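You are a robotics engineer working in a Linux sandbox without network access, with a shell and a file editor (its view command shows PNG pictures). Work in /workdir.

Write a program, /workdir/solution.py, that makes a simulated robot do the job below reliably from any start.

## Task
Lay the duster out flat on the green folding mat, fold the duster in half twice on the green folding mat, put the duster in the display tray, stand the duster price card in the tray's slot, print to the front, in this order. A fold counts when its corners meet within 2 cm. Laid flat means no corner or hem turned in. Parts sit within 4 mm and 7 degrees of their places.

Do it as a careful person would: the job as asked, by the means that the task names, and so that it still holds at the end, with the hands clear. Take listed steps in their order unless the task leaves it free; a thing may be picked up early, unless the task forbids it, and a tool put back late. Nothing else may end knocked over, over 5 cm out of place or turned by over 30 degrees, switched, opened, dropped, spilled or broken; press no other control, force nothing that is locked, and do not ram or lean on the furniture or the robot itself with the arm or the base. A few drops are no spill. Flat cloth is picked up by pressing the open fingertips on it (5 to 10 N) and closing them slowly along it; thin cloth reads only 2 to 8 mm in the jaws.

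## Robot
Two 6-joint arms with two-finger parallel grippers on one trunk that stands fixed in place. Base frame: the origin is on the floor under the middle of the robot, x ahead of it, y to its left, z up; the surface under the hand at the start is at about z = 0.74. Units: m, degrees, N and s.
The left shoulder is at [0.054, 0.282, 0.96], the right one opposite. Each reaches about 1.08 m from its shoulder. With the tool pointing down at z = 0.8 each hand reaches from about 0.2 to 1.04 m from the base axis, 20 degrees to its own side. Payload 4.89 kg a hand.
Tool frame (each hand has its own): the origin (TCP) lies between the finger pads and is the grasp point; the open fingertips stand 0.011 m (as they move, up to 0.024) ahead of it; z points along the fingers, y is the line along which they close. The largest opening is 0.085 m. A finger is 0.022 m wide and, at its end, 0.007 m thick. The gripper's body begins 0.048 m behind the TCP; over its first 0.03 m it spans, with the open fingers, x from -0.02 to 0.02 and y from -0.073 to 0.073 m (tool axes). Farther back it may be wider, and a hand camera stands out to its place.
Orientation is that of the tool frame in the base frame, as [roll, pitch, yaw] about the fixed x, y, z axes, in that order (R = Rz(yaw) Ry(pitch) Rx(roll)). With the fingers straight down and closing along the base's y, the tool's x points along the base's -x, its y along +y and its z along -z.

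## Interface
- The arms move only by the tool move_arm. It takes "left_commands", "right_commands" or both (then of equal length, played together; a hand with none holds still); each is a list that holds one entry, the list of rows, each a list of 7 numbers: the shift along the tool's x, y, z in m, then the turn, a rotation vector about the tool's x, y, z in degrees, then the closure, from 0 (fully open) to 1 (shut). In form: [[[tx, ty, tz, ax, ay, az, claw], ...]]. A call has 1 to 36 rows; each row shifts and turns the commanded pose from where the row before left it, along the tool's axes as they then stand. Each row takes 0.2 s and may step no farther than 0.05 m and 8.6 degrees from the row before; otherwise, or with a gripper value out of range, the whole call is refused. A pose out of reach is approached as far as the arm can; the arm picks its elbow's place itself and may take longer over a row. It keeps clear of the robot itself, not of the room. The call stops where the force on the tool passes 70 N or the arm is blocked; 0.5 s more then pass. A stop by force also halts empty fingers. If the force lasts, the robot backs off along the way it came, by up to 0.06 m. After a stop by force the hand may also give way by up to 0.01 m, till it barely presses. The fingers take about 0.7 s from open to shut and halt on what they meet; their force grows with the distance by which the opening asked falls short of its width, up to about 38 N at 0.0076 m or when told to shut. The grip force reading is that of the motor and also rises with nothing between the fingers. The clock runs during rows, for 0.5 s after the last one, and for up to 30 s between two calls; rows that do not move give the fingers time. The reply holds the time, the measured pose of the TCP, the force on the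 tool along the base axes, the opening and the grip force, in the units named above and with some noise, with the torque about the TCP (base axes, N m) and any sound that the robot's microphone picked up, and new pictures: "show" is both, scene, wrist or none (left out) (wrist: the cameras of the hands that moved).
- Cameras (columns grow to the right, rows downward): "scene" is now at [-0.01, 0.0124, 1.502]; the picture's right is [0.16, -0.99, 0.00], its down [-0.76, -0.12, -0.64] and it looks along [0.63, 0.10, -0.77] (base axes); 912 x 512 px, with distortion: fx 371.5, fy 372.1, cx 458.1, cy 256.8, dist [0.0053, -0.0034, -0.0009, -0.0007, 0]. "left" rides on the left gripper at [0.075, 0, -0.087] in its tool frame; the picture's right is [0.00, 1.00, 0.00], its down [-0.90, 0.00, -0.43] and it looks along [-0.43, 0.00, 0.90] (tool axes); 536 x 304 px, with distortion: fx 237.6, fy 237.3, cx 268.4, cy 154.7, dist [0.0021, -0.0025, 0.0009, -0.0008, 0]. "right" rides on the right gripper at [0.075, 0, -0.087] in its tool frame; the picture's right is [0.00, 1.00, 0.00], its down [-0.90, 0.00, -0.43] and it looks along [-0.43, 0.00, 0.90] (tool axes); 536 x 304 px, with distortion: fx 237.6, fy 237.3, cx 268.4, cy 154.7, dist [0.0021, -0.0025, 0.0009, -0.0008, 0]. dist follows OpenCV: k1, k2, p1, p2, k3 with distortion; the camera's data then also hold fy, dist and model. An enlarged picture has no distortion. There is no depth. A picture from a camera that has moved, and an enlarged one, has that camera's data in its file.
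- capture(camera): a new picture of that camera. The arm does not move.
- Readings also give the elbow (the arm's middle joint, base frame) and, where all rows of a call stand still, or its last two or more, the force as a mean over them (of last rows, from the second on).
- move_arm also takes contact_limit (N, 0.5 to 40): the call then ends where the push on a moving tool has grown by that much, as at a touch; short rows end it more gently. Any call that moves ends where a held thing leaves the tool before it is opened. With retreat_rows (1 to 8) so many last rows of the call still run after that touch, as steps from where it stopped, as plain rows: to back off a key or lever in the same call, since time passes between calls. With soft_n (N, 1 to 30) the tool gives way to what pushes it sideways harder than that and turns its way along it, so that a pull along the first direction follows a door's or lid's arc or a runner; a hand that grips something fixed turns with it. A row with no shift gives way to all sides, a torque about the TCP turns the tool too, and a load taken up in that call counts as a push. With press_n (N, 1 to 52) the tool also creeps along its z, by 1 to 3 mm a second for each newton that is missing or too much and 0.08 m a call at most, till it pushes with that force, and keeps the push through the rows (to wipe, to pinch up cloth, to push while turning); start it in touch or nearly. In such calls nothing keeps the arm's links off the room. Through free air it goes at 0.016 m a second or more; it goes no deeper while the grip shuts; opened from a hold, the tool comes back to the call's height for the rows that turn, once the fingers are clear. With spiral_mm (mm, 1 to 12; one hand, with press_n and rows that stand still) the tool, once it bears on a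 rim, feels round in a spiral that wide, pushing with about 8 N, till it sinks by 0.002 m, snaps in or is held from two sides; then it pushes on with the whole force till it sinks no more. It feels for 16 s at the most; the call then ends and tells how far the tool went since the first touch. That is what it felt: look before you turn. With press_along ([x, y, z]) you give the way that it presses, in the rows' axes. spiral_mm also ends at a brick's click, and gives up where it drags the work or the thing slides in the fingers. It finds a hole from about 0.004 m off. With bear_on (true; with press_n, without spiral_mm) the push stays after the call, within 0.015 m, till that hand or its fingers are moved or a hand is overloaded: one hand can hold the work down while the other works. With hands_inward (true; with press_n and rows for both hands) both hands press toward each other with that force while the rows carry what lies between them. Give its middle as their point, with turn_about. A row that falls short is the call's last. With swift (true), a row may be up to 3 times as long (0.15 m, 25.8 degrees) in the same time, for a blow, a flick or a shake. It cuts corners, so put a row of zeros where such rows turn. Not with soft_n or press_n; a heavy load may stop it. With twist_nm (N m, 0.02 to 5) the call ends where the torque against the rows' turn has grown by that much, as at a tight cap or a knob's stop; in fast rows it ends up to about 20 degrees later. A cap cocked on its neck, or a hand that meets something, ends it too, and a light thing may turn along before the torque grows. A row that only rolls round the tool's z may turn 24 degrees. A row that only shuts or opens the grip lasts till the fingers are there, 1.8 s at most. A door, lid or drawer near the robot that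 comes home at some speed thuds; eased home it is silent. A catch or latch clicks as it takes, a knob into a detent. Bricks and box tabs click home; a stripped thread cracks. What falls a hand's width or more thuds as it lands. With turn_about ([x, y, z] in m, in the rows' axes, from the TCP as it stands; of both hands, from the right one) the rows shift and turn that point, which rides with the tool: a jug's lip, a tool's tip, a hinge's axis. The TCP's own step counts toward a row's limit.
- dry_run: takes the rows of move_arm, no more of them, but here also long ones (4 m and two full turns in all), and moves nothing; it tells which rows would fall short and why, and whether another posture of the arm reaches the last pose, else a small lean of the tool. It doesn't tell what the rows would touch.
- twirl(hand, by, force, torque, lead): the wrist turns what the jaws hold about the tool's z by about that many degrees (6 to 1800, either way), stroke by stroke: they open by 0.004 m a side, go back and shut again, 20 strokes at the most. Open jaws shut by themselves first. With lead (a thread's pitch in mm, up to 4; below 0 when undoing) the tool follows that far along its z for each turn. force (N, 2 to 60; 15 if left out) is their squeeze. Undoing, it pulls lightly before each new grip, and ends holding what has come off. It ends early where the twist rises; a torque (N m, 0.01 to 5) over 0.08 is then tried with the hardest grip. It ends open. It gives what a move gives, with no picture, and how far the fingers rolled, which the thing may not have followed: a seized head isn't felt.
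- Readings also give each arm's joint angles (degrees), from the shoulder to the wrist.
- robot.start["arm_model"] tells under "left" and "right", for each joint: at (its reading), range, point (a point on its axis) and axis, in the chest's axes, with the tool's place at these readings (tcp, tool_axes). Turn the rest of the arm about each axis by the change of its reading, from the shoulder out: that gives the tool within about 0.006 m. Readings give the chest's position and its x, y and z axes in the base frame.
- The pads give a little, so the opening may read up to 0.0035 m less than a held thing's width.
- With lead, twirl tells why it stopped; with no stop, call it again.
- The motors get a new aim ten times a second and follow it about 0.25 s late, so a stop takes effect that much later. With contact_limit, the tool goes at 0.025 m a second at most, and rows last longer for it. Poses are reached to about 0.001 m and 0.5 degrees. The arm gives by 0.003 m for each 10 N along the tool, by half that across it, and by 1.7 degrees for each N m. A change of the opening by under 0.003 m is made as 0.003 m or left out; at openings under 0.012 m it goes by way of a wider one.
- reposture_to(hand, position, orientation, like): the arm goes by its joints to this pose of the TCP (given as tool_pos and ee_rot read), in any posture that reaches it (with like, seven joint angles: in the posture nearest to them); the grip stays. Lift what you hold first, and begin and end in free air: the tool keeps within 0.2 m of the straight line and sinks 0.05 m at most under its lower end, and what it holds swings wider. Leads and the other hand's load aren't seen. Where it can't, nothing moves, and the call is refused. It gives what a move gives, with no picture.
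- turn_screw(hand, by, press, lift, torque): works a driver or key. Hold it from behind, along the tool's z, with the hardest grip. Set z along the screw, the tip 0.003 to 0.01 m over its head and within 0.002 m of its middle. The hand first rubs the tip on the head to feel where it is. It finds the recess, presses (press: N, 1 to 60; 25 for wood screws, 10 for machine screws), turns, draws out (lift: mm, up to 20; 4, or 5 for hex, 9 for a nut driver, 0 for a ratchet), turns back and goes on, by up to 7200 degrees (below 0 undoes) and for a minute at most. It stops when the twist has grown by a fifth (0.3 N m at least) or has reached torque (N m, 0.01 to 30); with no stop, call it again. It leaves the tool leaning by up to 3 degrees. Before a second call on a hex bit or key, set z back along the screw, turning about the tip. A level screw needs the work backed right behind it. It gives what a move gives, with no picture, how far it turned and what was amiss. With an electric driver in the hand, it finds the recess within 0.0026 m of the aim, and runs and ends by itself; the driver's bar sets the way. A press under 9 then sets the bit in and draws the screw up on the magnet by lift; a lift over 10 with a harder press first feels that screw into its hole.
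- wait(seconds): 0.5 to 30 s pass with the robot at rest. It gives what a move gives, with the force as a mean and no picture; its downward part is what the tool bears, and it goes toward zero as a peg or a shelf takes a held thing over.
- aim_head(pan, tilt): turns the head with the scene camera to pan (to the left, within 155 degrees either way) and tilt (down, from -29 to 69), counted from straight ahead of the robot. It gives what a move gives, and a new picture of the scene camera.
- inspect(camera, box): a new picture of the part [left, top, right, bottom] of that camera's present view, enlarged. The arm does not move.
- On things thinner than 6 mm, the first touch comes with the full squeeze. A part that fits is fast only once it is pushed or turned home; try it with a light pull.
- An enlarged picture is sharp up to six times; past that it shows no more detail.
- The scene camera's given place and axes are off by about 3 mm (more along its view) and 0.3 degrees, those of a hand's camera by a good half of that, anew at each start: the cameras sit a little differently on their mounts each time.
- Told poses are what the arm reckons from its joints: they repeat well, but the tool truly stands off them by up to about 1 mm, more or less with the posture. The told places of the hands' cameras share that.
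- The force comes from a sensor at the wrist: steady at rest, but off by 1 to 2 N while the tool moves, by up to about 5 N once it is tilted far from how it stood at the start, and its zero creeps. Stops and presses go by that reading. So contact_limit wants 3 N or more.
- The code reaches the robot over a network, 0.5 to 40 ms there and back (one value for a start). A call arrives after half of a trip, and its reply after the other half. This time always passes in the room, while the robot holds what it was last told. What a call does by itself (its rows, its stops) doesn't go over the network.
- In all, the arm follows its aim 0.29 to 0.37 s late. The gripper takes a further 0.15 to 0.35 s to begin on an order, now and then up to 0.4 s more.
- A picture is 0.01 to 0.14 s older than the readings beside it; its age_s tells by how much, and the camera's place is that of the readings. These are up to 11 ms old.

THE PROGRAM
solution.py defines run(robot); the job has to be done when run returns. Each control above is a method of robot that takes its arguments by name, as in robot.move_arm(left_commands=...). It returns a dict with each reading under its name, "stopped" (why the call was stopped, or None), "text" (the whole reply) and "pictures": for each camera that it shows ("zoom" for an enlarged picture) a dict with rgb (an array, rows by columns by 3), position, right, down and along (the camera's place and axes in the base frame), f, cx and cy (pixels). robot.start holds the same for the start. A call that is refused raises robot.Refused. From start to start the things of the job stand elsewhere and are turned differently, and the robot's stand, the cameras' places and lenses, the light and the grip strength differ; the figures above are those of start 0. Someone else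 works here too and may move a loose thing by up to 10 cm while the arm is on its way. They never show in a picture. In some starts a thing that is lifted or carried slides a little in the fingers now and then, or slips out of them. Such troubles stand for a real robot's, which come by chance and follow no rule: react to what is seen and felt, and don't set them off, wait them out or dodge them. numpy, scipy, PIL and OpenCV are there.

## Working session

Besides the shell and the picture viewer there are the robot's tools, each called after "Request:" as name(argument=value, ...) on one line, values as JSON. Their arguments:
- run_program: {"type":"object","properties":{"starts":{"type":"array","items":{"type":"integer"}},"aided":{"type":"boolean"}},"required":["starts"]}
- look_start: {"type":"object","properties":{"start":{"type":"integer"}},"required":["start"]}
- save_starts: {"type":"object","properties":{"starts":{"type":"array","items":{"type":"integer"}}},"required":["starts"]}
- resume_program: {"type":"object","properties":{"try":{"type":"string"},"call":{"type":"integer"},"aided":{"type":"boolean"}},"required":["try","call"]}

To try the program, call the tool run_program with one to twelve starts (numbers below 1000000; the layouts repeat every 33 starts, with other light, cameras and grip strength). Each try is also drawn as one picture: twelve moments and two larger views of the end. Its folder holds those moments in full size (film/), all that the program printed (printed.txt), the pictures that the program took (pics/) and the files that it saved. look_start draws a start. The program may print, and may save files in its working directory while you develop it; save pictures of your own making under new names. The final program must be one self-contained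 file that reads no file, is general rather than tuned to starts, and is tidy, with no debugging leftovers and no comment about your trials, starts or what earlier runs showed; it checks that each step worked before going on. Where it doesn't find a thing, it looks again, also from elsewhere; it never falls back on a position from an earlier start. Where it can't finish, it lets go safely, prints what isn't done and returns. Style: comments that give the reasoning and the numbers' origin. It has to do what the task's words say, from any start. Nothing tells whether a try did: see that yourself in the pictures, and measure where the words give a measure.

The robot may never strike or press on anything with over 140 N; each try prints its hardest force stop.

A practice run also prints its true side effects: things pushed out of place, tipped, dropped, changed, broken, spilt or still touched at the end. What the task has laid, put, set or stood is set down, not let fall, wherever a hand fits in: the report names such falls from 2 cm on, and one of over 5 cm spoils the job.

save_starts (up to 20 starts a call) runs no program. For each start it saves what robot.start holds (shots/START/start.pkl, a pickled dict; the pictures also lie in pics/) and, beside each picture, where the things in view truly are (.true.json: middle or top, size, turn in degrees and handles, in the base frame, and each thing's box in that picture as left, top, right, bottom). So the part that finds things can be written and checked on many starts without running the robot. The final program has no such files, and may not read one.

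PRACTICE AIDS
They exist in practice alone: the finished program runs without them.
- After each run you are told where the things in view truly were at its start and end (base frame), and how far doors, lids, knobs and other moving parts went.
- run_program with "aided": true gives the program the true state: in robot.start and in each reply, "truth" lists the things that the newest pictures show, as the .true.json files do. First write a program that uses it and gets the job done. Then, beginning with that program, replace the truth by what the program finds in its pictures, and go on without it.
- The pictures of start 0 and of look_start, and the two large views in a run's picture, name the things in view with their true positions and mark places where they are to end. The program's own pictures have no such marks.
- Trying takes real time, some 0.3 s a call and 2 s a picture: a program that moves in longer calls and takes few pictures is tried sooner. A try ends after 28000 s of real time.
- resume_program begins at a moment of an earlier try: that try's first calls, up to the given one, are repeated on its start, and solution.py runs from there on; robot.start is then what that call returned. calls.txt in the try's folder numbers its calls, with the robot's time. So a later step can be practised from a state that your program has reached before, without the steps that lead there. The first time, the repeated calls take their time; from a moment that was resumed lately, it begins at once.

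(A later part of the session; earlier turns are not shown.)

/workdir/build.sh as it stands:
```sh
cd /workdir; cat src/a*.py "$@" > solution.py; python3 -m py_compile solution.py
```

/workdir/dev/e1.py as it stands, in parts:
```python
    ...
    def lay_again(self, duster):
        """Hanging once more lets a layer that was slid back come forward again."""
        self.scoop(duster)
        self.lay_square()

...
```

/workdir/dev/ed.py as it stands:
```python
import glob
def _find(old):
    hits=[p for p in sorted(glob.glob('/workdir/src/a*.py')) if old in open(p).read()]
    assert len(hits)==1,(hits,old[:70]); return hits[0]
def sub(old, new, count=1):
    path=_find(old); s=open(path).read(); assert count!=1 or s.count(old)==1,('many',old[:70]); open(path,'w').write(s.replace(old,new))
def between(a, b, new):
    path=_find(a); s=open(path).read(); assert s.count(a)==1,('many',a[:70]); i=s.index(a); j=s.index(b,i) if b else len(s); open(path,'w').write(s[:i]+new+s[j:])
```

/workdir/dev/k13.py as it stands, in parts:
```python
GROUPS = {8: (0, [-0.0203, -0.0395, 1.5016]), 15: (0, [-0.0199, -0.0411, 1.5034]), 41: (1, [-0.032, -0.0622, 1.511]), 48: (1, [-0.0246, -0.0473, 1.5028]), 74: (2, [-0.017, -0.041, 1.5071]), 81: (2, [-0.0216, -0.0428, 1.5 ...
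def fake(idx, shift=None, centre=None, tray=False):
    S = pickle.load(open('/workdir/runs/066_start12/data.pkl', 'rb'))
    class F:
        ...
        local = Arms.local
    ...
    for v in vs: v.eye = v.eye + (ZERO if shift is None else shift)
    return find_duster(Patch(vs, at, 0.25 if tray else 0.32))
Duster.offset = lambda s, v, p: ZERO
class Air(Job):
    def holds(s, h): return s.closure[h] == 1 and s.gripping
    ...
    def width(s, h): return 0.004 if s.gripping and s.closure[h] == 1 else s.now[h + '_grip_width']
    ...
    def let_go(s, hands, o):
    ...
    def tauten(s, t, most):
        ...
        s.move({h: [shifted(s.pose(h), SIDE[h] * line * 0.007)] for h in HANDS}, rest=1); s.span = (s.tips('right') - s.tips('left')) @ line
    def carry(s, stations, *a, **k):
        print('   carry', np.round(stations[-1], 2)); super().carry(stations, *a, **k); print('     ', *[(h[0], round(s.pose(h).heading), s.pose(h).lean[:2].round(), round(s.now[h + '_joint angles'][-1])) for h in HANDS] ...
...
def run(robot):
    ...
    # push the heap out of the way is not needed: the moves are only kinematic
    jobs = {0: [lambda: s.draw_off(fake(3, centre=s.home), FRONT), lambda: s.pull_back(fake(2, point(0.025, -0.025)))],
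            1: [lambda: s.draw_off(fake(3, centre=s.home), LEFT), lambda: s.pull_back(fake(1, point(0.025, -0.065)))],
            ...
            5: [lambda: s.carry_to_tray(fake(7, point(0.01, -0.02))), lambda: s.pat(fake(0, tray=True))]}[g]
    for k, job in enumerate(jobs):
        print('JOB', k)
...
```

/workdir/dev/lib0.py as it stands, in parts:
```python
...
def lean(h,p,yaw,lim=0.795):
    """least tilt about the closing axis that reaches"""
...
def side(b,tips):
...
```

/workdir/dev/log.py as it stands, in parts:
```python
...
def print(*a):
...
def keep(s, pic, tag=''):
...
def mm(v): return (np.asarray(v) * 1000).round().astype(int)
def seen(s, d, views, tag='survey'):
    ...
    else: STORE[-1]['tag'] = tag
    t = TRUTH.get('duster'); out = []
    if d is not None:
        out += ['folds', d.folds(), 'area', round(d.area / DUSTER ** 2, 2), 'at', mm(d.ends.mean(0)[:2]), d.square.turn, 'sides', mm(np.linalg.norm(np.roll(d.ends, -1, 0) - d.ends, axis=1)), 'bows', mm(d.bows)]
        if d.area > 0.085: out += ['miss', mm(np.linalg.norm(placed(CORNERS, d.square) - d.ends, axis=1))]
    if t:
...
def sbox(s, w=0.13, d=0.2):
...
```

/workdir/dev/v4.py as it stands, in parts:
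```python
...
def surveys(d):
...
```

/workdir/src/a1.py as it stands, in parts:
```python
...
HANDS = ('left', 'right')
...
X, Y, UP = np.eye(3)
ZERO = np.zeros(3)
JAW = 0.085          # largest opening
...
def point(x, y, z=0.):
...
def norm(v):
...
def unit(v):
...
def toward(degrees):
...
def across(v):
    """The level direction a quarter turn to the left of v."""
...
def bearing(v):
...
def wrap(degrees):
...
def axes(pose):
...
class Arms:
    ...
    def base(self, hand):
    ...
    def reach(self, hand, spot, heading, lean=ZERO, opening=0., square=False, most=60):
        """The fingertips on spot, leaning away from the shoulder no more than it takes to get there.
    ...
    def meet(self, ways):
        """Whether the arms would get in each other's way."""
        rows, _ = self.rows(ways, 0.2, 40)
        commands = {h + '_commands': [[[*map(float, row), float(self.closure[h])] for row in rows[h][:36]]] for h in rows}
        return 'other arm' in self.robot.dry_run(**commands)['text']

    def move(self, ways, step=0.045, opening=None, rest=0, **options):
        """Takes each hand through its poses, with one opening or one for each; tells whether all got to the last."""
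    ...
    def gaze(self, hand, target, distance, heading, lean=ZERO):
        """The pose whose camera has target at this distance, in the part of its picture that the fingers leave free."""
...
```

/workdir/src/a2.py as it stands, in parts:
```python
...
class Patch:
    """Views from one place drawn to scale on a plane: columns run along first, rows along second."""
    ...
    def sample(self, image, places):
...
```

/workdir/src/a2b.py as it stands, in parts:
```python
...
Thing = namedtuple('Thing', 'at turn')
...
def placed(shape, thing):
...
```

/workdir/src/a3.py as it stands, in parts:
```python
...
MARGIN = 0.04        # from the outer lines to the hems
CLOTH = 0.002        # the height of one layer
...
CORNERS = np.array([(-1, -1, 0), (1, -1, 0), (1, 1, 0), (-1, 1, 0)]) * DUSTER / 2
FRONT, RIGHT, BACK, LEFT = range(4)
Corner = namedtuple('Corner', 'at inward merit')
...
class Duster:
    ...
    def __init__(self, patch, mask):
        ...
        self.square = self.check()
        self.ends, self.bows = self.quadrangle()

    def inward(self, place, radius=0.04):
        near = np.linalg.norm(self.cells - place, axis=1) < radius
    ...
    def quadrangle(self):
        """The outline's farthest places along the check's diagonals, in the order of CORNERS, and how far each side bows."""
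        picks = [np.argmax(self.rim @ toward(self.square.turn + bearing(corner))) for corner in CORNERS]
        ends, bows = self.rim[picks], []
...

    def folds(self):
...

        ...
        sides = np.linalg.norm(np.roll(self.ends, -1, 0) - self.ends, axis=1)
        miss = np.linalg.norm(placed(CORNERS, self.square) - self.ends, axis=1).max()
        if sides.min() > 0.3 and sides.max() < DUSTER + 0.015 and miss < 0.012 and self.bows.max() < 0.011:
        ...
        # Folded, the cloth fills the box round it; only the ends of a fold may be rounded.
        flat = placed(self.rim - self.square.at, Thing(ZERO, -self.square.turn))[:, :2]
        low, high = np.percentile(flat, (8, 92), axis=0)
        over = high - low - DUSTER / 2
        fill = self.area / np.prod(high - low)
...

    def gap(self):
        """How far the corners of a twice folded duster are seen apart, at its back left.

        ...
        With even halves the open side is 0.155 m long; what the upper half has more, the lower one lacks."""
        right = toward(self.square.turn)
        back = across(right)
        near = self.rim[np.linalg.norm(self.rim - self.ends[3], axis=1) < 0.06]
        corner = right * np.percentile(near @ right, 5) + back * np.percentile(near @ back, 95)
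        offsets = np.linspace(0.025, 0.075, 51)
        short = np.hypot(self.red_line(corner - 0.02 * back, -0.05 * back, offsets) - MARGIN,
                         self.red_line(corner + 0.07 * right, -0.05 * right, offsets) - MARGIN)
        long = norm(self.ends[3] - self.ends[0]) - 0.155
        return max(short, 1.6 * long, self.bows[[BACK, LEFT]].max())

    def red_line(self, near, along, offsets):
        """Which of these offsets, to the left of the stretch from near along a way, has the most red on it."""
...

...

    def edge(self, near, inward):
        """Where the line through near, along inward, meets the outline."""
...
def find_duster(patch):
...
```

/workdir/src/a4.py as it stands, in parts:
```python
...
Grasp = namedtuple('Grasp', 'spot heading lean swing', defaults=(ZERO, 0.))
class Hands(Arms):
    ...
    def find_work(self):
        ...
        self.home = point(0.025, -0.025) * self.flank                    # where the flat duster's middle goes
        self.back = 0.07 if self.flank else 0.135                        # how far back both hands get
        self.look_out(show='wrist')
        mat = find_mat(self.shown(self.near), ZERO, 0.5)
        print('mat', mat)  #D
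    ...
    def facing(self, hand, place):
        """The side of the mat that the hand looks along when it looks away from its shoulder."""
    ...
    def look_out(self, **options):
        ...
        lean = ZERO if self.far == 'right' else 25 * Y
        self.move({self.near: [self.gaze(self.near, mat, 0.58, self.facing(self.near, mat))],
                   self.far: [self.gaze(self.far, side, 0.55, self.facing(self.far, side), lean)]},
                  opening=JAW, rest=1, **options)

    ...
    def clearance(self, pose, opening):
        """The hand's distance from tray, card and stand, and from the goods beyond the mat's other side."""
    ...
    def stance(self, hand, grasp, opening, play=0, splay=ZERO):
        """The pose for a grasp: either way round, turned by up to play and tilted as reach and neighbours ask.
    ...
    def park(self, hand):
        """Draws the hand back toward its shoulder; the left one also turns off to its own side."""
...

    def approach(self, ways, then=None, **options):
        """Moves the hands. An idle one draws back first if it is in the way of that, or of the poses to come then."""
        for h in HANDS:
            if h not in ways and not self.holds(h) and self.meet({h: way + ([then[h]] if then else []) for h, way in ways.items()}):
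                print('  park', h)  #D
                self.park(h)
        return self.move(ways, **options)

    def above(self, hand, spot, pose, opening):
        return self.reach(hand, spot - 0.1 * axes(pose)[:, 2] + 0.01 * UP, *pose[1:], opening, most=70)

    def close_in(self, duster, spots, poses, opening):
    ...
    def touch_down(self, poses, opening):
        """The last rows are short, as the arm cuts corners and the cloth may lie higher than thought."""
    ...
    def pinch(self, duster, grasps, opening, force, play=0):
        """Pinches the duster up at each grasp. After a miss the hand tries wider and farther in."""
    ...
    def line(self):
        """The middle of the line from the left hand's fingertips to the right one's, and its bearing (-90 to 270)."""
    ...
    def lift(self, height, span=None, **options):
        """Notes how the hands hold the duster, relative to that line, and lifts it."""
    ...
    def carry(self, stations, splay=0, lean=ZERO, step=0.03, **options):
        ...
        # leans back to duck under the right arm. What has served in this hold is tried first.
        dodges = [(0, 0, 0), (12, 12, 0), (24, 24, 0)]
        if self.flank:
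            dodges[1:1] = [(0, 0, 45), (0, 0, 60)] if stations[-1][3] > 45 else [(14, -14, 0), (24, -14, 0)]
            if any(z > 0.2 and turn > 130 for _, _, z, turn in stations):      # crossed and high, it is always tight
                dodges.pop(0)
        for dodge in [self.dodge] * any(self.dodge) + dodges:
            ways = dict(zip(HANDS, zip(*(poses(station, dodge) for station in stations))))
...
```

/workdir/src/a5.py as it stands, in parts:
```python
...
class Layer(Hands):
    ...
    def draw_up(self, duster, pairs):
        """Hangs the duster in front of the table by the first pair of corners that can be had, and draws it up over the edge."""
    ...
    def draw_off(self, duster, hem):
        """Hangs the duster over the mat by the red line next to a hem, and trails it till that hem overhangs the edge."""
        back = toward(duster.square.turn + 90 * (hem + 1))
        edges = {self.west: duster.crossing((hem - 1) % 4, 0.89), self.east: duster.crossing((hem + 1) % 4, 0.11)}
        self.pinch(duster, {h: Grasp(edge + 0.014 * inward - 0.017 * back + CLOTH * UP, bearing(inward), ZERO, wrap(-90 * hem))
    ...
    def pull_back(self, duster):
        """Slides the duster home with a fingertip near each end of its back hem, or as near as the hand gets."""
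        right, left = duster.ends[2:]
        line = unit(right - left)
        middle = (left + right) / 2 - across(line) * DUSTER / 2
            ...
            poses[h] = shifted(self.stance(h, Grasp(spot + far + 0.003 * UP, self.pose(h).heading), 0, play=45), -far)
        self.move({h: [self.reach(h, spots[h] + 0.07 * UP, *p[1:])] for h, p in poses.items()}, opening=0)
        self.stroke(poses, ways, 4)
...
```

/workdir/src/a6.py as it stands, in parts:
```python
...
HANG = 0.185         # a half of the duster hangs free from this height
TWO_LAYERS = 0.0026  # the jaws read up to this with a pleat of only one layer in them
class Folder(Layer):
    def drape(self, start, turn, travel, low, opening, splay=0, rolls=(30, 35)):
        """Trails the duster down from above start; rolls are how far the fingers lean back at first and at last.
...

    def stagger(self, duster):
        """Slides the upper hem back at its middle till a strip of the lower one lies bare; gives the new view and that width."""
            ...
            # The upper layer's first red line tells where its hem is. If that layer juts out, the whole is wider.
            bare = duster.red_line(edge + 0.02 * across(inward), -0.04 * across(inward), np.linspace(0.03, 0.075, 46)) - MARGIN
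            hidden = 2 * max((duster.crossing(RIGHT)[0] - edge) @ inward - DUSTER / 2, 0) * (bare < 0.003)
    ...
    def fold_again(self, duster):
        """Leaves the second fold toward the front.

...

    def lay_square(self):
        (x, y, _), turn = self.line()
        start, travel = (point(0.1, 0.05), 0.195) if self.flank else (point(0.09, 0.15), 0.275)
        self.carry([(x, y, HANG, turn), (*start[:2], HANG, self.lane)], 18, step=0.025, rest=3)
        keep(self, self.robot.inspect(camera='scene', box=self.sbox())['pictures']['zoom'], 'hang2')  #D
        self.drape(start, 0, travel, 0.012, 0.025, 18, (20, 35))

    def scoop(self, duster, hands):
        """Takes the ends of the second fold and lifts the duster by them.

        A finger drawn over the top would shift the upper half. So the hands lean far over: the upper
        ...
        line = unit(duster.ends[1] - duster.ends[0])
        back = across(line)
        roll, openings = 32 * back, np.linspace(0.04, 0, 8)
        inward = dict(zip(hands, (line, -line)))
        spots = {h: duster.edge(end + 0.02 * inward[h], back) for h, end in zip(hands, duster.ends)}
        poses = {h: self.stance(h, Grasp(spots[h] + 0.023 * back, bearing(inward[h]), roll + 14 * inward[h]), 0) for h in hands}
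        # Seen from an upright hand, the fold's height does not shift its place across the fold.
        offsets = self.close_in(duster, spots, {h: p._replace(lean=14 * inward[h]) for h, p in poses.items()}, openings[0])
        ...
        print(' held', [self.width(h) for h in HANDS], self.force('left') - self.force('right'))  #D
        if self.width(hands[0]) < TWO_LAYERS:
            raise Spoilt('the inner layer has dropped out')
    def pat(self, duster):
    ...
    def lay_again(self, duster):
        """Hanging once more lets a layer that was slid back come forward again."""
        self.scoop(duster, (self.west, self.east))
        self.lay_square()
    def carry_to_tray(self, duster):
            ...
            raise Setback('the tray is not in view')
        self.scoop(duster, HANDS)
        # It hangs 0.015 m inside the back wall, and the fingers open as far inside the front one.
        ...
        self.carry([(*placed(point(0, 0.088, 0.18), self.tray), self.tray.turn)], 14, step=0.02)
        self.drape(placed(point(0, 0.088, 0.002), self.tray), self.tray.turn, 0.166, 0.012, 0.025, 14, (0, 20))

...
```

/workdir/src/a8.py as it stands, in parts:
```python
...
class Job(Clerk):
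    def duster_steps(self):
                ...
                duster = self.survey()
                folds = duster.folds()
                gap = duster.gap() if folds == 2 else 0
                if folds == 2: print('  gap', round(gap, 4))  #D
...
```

View /workdir/view/v.png

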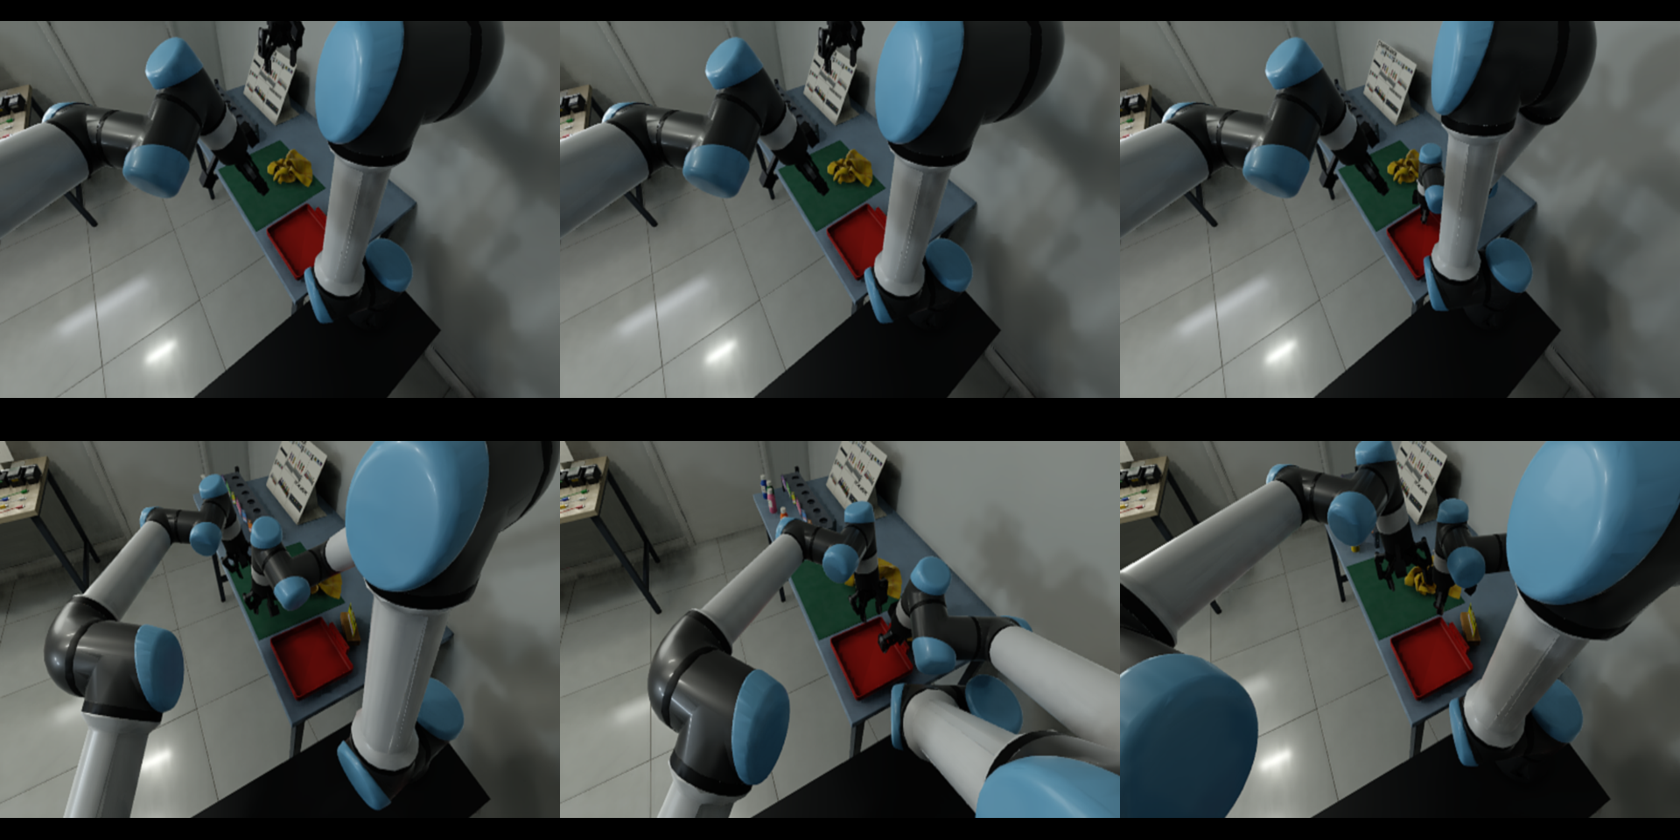

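```bash
cd /workdir; rm -rf src_old2; cp -r src src_old2; cd dev; python3 - <<'EOF'
from ed import *
sub("""        self.ends, self.bows = self.quadrangle()

""",'''        self.orient(X, Y)

    def orient(self, right, back):
        """Counts corners and sides with the check's lines nearest to these directions as right and back."""
        self.axes = placed(np.array([right, back, UP]), Thing(ZERO, self.square.turn))
        self.ends, self.bows = self.quadrangle()

''')
sub("picks = [np.argmax(self.rim @ toward(self.square.turn + bearing(corner))) for corner in CORNERS]","picks = [np.argmax(self.rim @ corner) for corner in CORNERS @ self.axes]")
sub("miss = np.linalg.norm(placed(CORNERS, self.square) - self.ends, axis=1).max()","miss = np.linalg.norm(self.square.at + CORNERS @ self.axes - self.ends, axis=1).max()")
sub("""        flat = placed(self.rim - self.square.at, Thing(ZERO, -self.square.turn))[:, :2]
        low, high = np.percentile(flat, (8, 92), axis=0)
""","""        low, high = np.percentile(self.rim @ self.axes[:2].T, (8, 92), axis=0)
""")
sub("""        right = toward(self.square.turn)
        back = across(right)
""","""        right, back, _ = self.axes
""")
sub("""        short = np.hypot(self.red_line(corner - 0.02 * back, -0.05 * back, offsets) - MARGIN,
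                         self.red_line(corner + 0.07 * right, -0.05 * right, offsets) - MARGIN)
""","""        short = np.hypot(self.red_line(corner - 0.045 * back, right, offsets) - MARGIN,
                         self.red_line(corner + 0.045 * right, -back, offsets) - MARGIN)
""")
between("    def red_line(self","    def edge(self",'''    def red_line(self, near, way, offsets):
        """How far from near, along way, a red line crosses it: the offset with the most red within 0.025 m either side."""
        run = np.linspace(-0.025, 0.025, 25)[:, None] * across(way)
        return max(offsets, key=lambda offset: self.patch.sample(self.stripes, near + offset * way + run).mean())

    def crossing(self, side, share=0.5):
        """Where a red line meets this side of the outline, at about that share of its length; and the way inward."""
        inward = -unit(CORNERS[side] + CORNERS[side - 3]) @ self.axes
        near = self.ends[side] + share * (self.ends[side - 3] - self.ends[side])
        near = near + across(inward) * self.red_line(near + 0.035 * inward, across(inward), np.linspace(-0.02, 0.02, 41))
        return self.edge(near, inward), inward

''')
sub("bare = duster.red_line(edge + 0.02 * across(inward), -0.04 * across(inward), np.linspace(0.03, 0.075, 46)) - MARGIN","bare = duster.red_line(edge, inward, np.linspace(0.03, 0.075, 46)) - MARGIN")
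sub("""        self.back = 0.07 if self.flank else 0.135                        # how far back both hands get
""","""        self.back = 0.07 if self.flank else 0.135                        # how far back both hands get
        self.folding = np.array([-Y, -X] if self.flank else [X, Y])      # the folding's right and back: it is mirrored
""")
sub("""        self.move({self.near: [self.gaze(self.near, mat, 0.58, self.facing(self.near, mat))],
                   self.far: [self.gaze(self.far, side, 0.55, self.facing(self.far, side), lean)]},
                  opening=JAW, rest=1, **options)""","""        self.approach({self.near: [self.gaze(self.near, mat, 0.58, self.facing(self.near, mat))],
                       self.far: [self.gaze(self.far, side, 0.55, self.facing(self.far, side), lean)]},
                      opening=JAW, rest=1, **options)""")
between("    def approach(self","    def above(self",'''    def approach(self, ways, then=None, **options):
        """Moves the hands. If the arms would meet on the way, or in the poses to come then, an empty hand gives way."""
        idle = 'left' if 'right' in ways else 'right'
        if not self.holds(idle) and self.meet({h: way + ([then[h]] if then else []) for h, way in ways.items()}):
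            print('  park', idle)  #D
            self.park(idle)
            if idle in ways:
                self.move({'right': ways['right']})
        return self.move(ways, **options)

''')
sub('''"""Whether the arms would get in each other's way."""''','''"""Whether the arms would get in each other's way, or meet the trunk."""''')
sub("return 'other arm' in self.robot.dry_run(**commands)['text']","return 'would meet' in self.robot.dry_run(**commands)['text']")
between("        dodges = [(0, 0, 0)","        for dodge in [self.dodge]",'''        dodges = [(0, 0, 0), (12, 12, 0), (24, 24, 0)]
        if self.flank and stations[-1][3] < 45:
            dodges[:1] = [(14, -14, 0), (24, -14, 0)]
        elif self.flank:      # crossed and high, the left hand must duck in any case
            dodges[:1] = [(0, 0, 0)] * all(z < 0.17 or turn < 130 for _, _, z, turn in stations) + [(0, 0, 45), (0, 0, 60)]
''')
sub("        self.move({h: [self.reach(h, spots[h] + 0.07 * UP, *p[1:])] for h, p in poses.items()}, opening=0)","        self.approach({h: [self.reach(h, spots[h] + 0.07 * UP, *p[1:])] for h, p in poses.items()}, opening=0)")
sub("""        back = toward(duster.square.turn + 90 * (hem + 1))
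        edges""","""        duster.orient(X, Y)
        back = toward(duster.square.turn + 90 * (hem + 1))
        edges""")
sub("""        right, left = duster.ends[2:]
""","""        duster.orient(X, Y)
        right, left = duster.ends[2:]
""")
between("    def drape(self","    def stagger(self",'''    def drape(self, start, way, travel, low, opening, splay=0, rolls=(30, 35)):
        """Trails the duster down from above start; rolls are how far the fingers lean back at first and at last.

        Its hems touch from a height of 0.15 to 0.12 m. That stretch is as shallow as the way allows, or they
        would turn under; the rest is a quarter circle that keeps the lower half dragging."""
        path = ((0, 0.152), (travel - 0.115, 0.115), (travel - 0.07, 0.083), (travel - 0.035, 0.045),
                (travel - 0.01, 0.02), (travel, low))
        turn = self.line()[1]
        turn += wrap(2 * (bearing(across(way)) - turn)) / 2      # across the way, whichever way round the hands are
        stations = [(*(start + run * way + height * UP), turn) for run, height in path]
        self.carry(stations[:3], splay, -rolls[0] * way, step=0.02)
        self.carry(stations[3:], splay, -rolls[1] * way, step=0.02)
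        self.let_go(HANDS, opening)

    def fold_once(self, duster):
        """Leaves the fold at the right and the hems at the left."""
        hems = {self.west: duster.crossing(LEFT), self.east: duster.crossing(RIGHT)}
        self.pinch(duster, {h: Grasp(edge + 0.014 * inward + CLOTH * UP, bearing(inward), ZERO, 90)
                            for h, (edge, inward) in hems.items()}, 0.055, 7)
        self.lift(HANG, step=0.025)
        self.tauten(2, self.span + 0.02)
        middle, turn = self.line()
        start = (-0.015, -0.02) @ self.folding + HANG * UP
        self.carry([(*(middle + (start - middle) * k), turn + (90 + 90 * self.flank - turn) * k)
                    for k in np.linspace(0, 1, 7)[1:]], step=0.025, rest=3)
        self.tauten(2, self.span + 0.01)
        # The way down begins as far off as the hands reach.
        first = -0.05 if self.flank else max(self.base('right')[0] - 1.045, -0.075)
        self.drape((first, -0.02) @ self.folding, self.folding[0], 0.165 - first, 0.008, 0.04, rolls=(30, 25))

''')
between("    def lay_square(self","        \"\"\"Takes the ends of the second fold",'''    def lay_square(self):
        (x, y, _), turn = self.line()
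        first = 0.1 if self.flank else 0.15
        start = (0.09, first) @ self.folding
        self.carry([(x, y, HANG, turn), (*start[:2], HANG, 90 * self.flank)], 18, step=0.025, rest=3)
        keep(self, self.robot.inspect(camera='scene', box=self.sbox())['pictures']['zoom'], 'hang2')  #D
        self.drape(start, -self.folding[1], first + 0.125, 0.012, 0.025, 18, (20, 35))

    def scoop(self, duster):
''')
sub("""        back = across(line)
        roll, openings""","""        back = across(line) * np.sign(across(line) @ duster.axes[1])
        roll, openings""")
sub("""        inward = dict(zip(hands, (line, -line)))
        spots = {h: duster.edge(end + 0.02 * inward[h], back) for h, end in zip(hands, duster.ends)}
        poses = {h: self.stance(h, Grasp(spots[h] + 0.023 * back, bearing(inward[h]), roll + 14 * inward[h]), 0) for h in hands}
""","""        inward = {self.west: line, self.east: -line}
        spots = {h: duster.edge(end + 0.02 * inward[h], back) for h, end in zip(inward, duster.ends)}
        poses = {h: self.stance(h, Grasp(spots[h] + 0.023 * back, bearing(inward[h]), roll + 14 * inward[h], -90 * self.flank), 0)
                 for h in inward}
""")
sub("if self.width(hands[0]) < TWO_LAYERS:","if self.width(self.west) < TWO_LAYERS:")
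sub("self.scoop(duster, (self.west, self.east))","self.scoop(duster)")
sub("self.scoop(duster, HANDS)","self.scoop(duster)")
sub("self.drape(placed(point(0, 0.088, 0.002), self.tray), self.tray.turn, 0.166","self.drape(placed(point(0, 0.088, 0.002), self.tray), toward(self.tray.turn - 90), 0.166")
sub("""                folds = duster.folds()
""","""                duster.orient(*((-X, Y) if self.flank and earned == 3 else self.folding))
                folds = duster.folds()
""")
sub('''"""Leaves the second fold toward the front.''','''"""Leaves the second fold at the front.''')
EOF
python3 - <<'EOF'
t=open('/workdir/dev/k13.py').read()
t=t.replace('''    return find_duster(Patch(vs, at, 0.25 if tray else 0.32))''','''    if mirror:
        M = np.array([-X, Y, UP]) if tray else np.array([-Y, -X, UP])
        for v in vs: v.eye, v.axes = v.eye @ M + (0.68 * X if tray else 0), v.axes @ M
    d = find_duster(Patch(vs, at, 0.25 if tray else 0.32))
    d.orient(*((-X, Y) if tray else (-Y, -X))); print('  fake', d.folds(), mm(d.ends[:, :2]).tolist(), round(d.gap(), 3))
    return d''').replace('tray=False):','tray=False, mirror=False):')
a=t.index('    jobs = {'); b=t.index('    for k, job')
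t=t[:a]+'''    m = dict(mirror=True)
    jobs = {0: [lambda: s.draw_off(fake(3, centre=s.home), FRONT), lambda: s.pull_back(fake(2, point(0.025, -0.025)))],
            1: [lambda: s.pat(fake(3, centre=s.home)), lambda: s.draw_up(fake(5, **m), [[Corner(point(0.15, -0.04), unit(point(-1, -1)), 1), Corner(point(-0.11, -0.04), unit(point(1, -1)), 1)]])],
            2: [lambda: s.fold_once(fake(3, centre=s.home))],
            3: [lambda: (setattr(s, 'next', fake(6, **m)), s.fold_again(fake(5, **m)))],
            4: [lambda: s.lay_again(fake(7, **m)), lambda: s.pat(fake(7, **m))],
            5: [lambda: s.carry_to_tray(fake(7, **m)), lambda: s.pat(fake(0, tray=True, **m))]}[g]
'''+t[b:]
t=t.replace("    def carry(s, stations","    def touch_down(s, poses, o):\n        print('   clear', [round(s.clearance(p, o) * 1000) for p in poses.values()], *[(h[0], round(p.heading), p.lean[:2].round()) for h, p in poses.items()]); super().touch_down(poses, o)\n    def carry(s, stations")
open('/workdir/dev/k13.py','w').write(t)
t=open('/workdir/dev/log.py').read()
t=t.replace("    t = TRUTH.get('duster'); out = []\n    if d is not None:\n","    t = TRUTH.get('duster'); out = []\n    if d is not None:\n        d.orient(*((-X, Y) if s.flank and tag == 'tray' else s.folding))\n").replace("placed(CORNERS, d.square) - d.ends","d.square.at + CORNERS @ d.axes - d.ends")
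open('/workdir/dev/log.py','w').write(t)
EOF
cat > t39.py <<'EOF'
from v4 import *
import re
for s in (12,31):
    Q=surveys(f'/workdir/runs/066_start{s}'); out=[]
    for v,t,F,_ in Q:
        du=find_duster(Patch(v,point(0,0.03,CLOTH),0.32))
        if du is not None and du.area>0.02: out.append((du.folds(), round(du.gap(),4) if du.folds()==2 else None))
    print(s,out,re.findall(r'  gap (\S+)',open(f'/workdir/runs/066_start{s}/log.txt').read()))
EOF
python3 t39.py; cd ..; sh build.sh dev/log.py dev/k13.py; cat > dev/p13.sh <<'EOF'
for s in $2; do echo "== $s"; grep -v "^mat\|squeeze\|pressed\|^END\|offset\|tray red\| held\|^group\|^JOB" /workdir/runs/$1_start$s/log.txt | sed 's/array//g; s/np.float64//g; s/  */ /g; s/[()\x27]//g; s/\. /,/g' | cut -c1-170 | awk '/^ carry/{printf "%s", $0; next} {print}'; done
EOF
```

```text
12 [(None, None), (None, None), (None, None), (0, None), (0, None), (1, None), (1, None), (2, np.float64(0.0108)), (2, np.float64(0.01))] ['0.0108', '0.01', '0.0024', '0.0028']
31 [(None, None), (None, None), (None, None), (None, None), (None, None), (None, None), (None, None), (0, None), (0, None), (1, None), (1, None), (2, np.float64(0.015)), (2, np.float64(0.0126)), (2, np.float64(0.0114))] ['0.015', '0.0126', '0.0114', '0.0091', '0.0073']
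```

Request:
run_program(starts=[41,48,74,81,107,114,140,147,173,180], aided=true)

```text
start 41: the program ran to its end; ended at 83 s after 50 calls; force stops 0; side effects: none; picture: runs/069_start41/film.png
truly, at the start (base frame, m): duster middle [0.678, -0.558, 0.761], its own corners [[0.754, -0.514, 0.743], [0.636, -0.479, 0.743], [0.547, -0.58, 0.743], [0.772, -0.65, 0.742]], 37% lying open; green folding mat top [0.695, -0.453, 0.742], turned -180.0 degrees; tray top [0.355, -0.398, 0.744], turned -180.0 degrees; duster price card middle [0.357, -0.63, 0.782], turned -168.0 degrees; card stand middle [0.357, -0.631, 0.752], turned -168.0 degrees
truly, at the end (base frame, m): duster middle [0.679, -0.557, 0.761], its own corners [[0.764, -0.504, 0.743], [0.636, -0.479, 0.743], [0.546, -0.58, 0.743], [0.772, -0.65, 0.742]], 37% lying open; green folding mat top [0.695, -0.453, 0.742], turned -180.0 degrees; tray top [0.354, -0.397, 0.744], turned -180.0 degrees; duster price card middle [0.357, -0.63, 0.782], turned -168.0 degrees; display tray middle [0.354, -0.404, 0.765], turned -180.0 degrees

start 48: the program ran to its end; ended at 84 s after 53 calls; force stops 0; side effects: none; picture: runs/069_start48/film.png
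truly, at the start (base frame, m): duster middle [0.707, -0.528, 0.758], its own corners [[0.768, -0.453, 0.743], [0.647, -0.465, 0.743], [0.568, -0.583, 0.743], [0.836, -0.609, 0.742]], 43% lying open; green folding mat top [0.745, -0.403, 0.742], turned -180.0 degrees; tray top [0.405, -0.348, 0.744], turned -180.0 degrees; duster price card middle [0.434, -0.538, 0.782], turned 157.0 degrees; card stand middle [0.434, -0.539, 0.752], turned 157.0 degrees; display tray middle [0.405, -0.354, 0.765], turned -180.0 degrees
truly, at the end (base frame, m): duster middle [0.707, -0.528, 0.758], its own corners [[0.768, -0.453, 0.743], [0.647, -0.465, 0.743], [0.568, -0.583, 0.743], [0.836, -0.609, 0.742]], 43% lying open; green folding mat top [0.745, -0.403, 0.742], turned -180.0 degrees; tray top [0.401, -0.346, 0.744], turned -180.0 degrees; duster price card middle [0.434, -0.538, 0.782], turned 157.0 degrees; display tray middle [0.401, -0.352, 0.765], turned -180.0 degrees

start 74: the program ran to its end; ended at 44 s after 25 calls; force stops 0; side effects: none; picture: runs/069_start74/film.png
truly, at the start (base frame, m): duster middle [0.678, -0.558, 0.761], its own corners [[0.754, -0.514, 0.743], [0.636, -0.479, 0.743], [0.547, -0.58, 0.743], [0.772, -0.65, 0.742]], 37% lying open; green folding mat top [0.695, -0.453, 0.742], turned -180.0 degrees; tray top [0.355, -0.398, 0.744], turned -180.0 degrees; duster price card middle [0.357, -0.63, 0.782], turned -168.0 degrees; card stand middle [0.357, -0.631, 0.752], turned -168.0 degrees
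truly, at the end (base frame, m): duster middle [0.813, -0.342, 0.759], its own corners [[0.771, -0.458, 0.746], [0.786, -0.408, 0.771], [0.838, -0.4, 0.751], [0.89, -0.449, 0.761]], 31% lying open; green folding mat top [0.695, -0.453, 0.742], turned -180.0 degrees; tray top [0.355, -0.398, 0.744], turned -180.0 degrees; duster price card middle [0.357, -0.63, 0.782], turned -168.0 degrees; display tray middle [0.355, -0.404, 0.765], turned -180.0 degrees

start 81: the program ran to its end; ended at 43 s after 29 calls; force stops 0; side effects: none; picture: runs/069_start81/film.png
truly, at the start (base frame, m): duster middle [0.707, -0.527, 0.758], its own corners [[0.768, -0.453, 0.743], [0.647, -0.464, 0.743], [0.569, -0.583, 0.743], [0.837, -0.609, 0.742]], 43% lying open; green folding mat top [0.745, -0.403, 0.742], turned -180.0 degrees; tray top [0.405, -0.348, 0.744], turned -180.0 degrees; duster price card middle [0.435, -0.538, 0.782], turned 157.0 degrees; card stand middle [0.434, -0.539, 0.752], turned 157.0 degrees; display tray middle [0.405, -0.354, 0.765], turned -180.0 degrees
truly, at the end (base frame, m): duster middle [0.879, -0.284, 0.761], its own corners [[0.773, -0.292, 0.748], [0.853, -0.389, 0.743], [0.955, -0.369, 0.743], [0.881, -0.337, 0.743]], 29% lying open; green folding mat top [0.745, -0.403, 0.742], turned -180.0 degrees; tray top [0.405, -0.348, 0.744], turned -180.0 degrees; duster price card middle [0.435, -0.538, 0.782], turned 157.0 degrees; display tray middle [0.405, -0.354, 0.765], turned -180.0 degrees

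start 107: the program ran to its end; ended at 64 s after 38 calls; force stops 0; side effects: none; picture: runs/069_start107/film.png
truly, at the start (base frame, m): duster middle [0.678, -0.558, 0.761], its own corners [[0.754, -0.514, 0.743], [0.636, -0.479, 0.743], [0.547, -0.58, 0.743], [0.772, -0.65, 0.742]], 37% lying open; green folding mat top [0.695, -0.453, 0.742], turned -180.0 degrees; tray top [0.355, -0.398, 0.744], turned -180.0 degrees; duster price card middle [0.357, -0.63, 0.782], turned -168.0 degrees; card stand middle [0.357, -0.631, 0.752], turned -168.0 degrees
truly, at the end (base frame, m): duster middle [0.678, -0.558, 0.761], its own corners [[0.754, -0.514, 0.743], [0.636, -0.479, 0.743], [0.547, -0.58, 0.743], [0.772, -0.65, 0.742]], 37% lying open; green folding mat top [0.695, -0.453, 0.742], turned -180.0 degrees; tray top [0.355, -0.398, 0.744], turned -180.0 degrees; display tray middle [0.355, -0.404, 0.765], turned -180.0 degrees

start 114: the program ran to its end; ended at 68 s after 40 calls; force stops 0; side effects: none; picture: runs/069_start114/film.png
truly, at the start (base frame, m): duster middle [0.707, -0.527, 0.758], its own corners [[0.768, -0.453, 0.743], [0.647, -0.464, 0.743], [0.569, -0.583, 0.743], [0.837, -0.609, 0.742]], 43% lying open; green folding mat top [0.745, -0.403, 0.742], turned -180.0 degrees; tray top [0.405, -0.348, 0.744], turned -180.0 degrees; duster price card middle [0.435, -0.538, 0.782], turned 157.0 degrees; card stand middle [0.434, -0.539, 0.752], turned 157.0 degrees; display tray middle [0.405, -0.354, 0.765], turned -180.0 degrees
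truly, at the end (base frame, m): duster middle [0.707, -0.527, 0.758], its own corners [[0.768, -0.453, 0.743], [0.647, -0.464, 0.743], [0.569, -0.583, 0.743], [0.837, -0.609, 0.742]], 43% lying open; green folding mat top [0.745, -0.403, 0.742], turned -180.0 degrees; tray top [0.405, -0.348, 0.744], turned -180.0 degrees; duster price card middle [0.435, -0.538, 0.782], turned 157.0 degrees; display tray middle [0.405, -0.354, 0.765], turned -180.0 degrees

start 140: the program ran to its end; ended at 45 s after 31 calls; force stops 0; side effects: none; picture: runs/069_start140/film.png
truly, at the start (base frame, m): duster middle [0.678, -0.558, 0.761], its own corners [[0.754, -0.514, 0.743], [0.636, -0.479, 0.743], [0.547, -0.58, 0.743], [0.772, -0.65, 0.742]], 37% lying open; green folding mat top [0.695, -0.453, 0.742], turned -180.0 degrees; tray top [0.355, -0.398, 0.744], turned -180.0 degrees; duster price card middle [0.357, -0.63, 0.782], turned -168.0 degrees; card stand middle [0.357, -0.631, 0.752], turned -168.0 degrees
truly, at the end (base frame, m): duster middle [0.678, -0.558, 0.761], its own corners [[0.754, -0.514, 0.743], [0.636, -0.479, 0.743], [0.547, -0.58, 0.743], [0.772, -0.65, 0.742]], 37% lying open; green folding mat top [0.695, -0.453, 0.742], turned -180.0 degrees; tray top [0.355, -0.398, 0.744], turned -180.0 degrees; duster price card middle [0.357, -0.63, 0.782], turned -168.0 degrees; display tray middle [0.355, -0.404, 0.765], turned -180.0 degrees

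start 147: the program ran to its end; ended at 49 s after 34 calls; force stops 0; side effects: none; picture: runs/069_start147/film.png
truly, at the start (base frame, m): duster middle [0.707, -0.527, 0.758], its own corners [[0.768, -0.453, 0.743], [0.647, -0.464, 0.743], [0.569, -0.583, 0.743], [0.837, -0.609, 0.742]], 43% lying open; green folding mat top [0.745, -0.403, 0.742], turned -180.0 degrees; tray top [0.405, -0.348, 0.744], turned -180.0 degrees; duster price card middle [0.435, -0.538, 0.782], turned 157.0 degrees; card stand middle [0.434, -0.539, 0.752], turned 157.0 degrees
truly, at the end (base frame, m): duster middle [0.707, -0.527, 0.758], its own corners [[0.768, -0.453, 0.743], [0.647, -0.464, 0.743], [0.569, -0.583, 0.743], [0.837, -0.609, 0.742]], 43% lying open; green folding mat top [0.745, -0.403, 0.742], turned -180.0 degrees; tray top [0.405, -0.348, 0.744], turned -180.0 degrees; duster price card middle [0.435, -0.538, 0.782], turned 157.0 degrees; display tray middle [0.405, -0.354, 0.765], turned -180.0 degrees

start 173: the program ran to its end; ended at 50 s after 36 calls; force stops 0; side effects: none; picture: runs/069_start173/film.png
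truly, at the start (base frame, m): duster middle [0.678, -0.558, 0.761], its own corners [[0.754, -0.514, 0.743], [0.636, -0.479, 0.743], [0.547, -0.58, 0.743], [0.772, -0.65, 0.742]], 37% lying open; green folding mat top [0.695, -0.453, 0.742], turned -180.0 degrees; tray top [0.355, -0.398, 0.744], turned -180.0 degrees; duster price card middle [0.357, -0.63, 0.782], turned -168.0 degrees; card stand middle [0.357, -0.631, 0.752], turned -168.0 degrees
truly, at the end (base frame, m): duster middle [0.678, -0.558, 0.761], its own corners [[0.754, -0.514, 0.743], [0.636, -0.479, 0.743], [0.547, -0.58, 0.743], [0.772, -0.65, 0.742]], 37% lying open; green folding mat top [0.695, -0.453, 0.742], turned -180.0 degrees; tray top [0.355, -0.398, 0.744], turned -180.0 degrees; duster price card middle [0.357, -0.63, 0.782], turned -168.0 degrees; display tray middle [0.355, -0.404, 0.765], turned -180.0 degrees

start 180: the program ran to its end; ended at 51 s after 35 calls; force stops 0; side effects: none; picture: runs/069_start180/film.png
truly, at the start (base frame, m): duster middle [0.707, -0.527, 0.758], its own corners [[0.768, -0.453, 0.743], [0.647, -0.464, 0.743], [0.569, -0.583, 0.743], [0.837, -0.609, 0.742]], 43% lying open; green folding mat top [0.745, -0.403, 0.742], turned -180.0 degrees; tray top [0.405, -0.348, 0.744], turned -180.0 degrees; duster price card middle [0.435, -0.538, 0.782], turned 157.0 degrees; card stand middle [0.434, -0.539, 0.752], turned 157.0 degrees; display tray middle [0.405, -0.354, 0.765], turned -180.0 degrees
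truly, at the end (base frame, m): duster middle [0.707, -0.527, 0.758], its own corners [[0.768, -0.453, 0.743], [0.647, -0.464, 0.743], [0.569, -0.583, 0.743], [0.837, -0.609, 0.742]], 43% lying open; green folding mat top [0.745, -0.403, 0.742], turned -180.0 degrees; tray top [0.405, -0.348, 0.744], turned -180.0 degrees; duster price card middle [0.435, -0.538, 0.782], turned 157.0 degrees; display tray middle [0.405, -0.354, 0.765], turned -180.0 degrees
```

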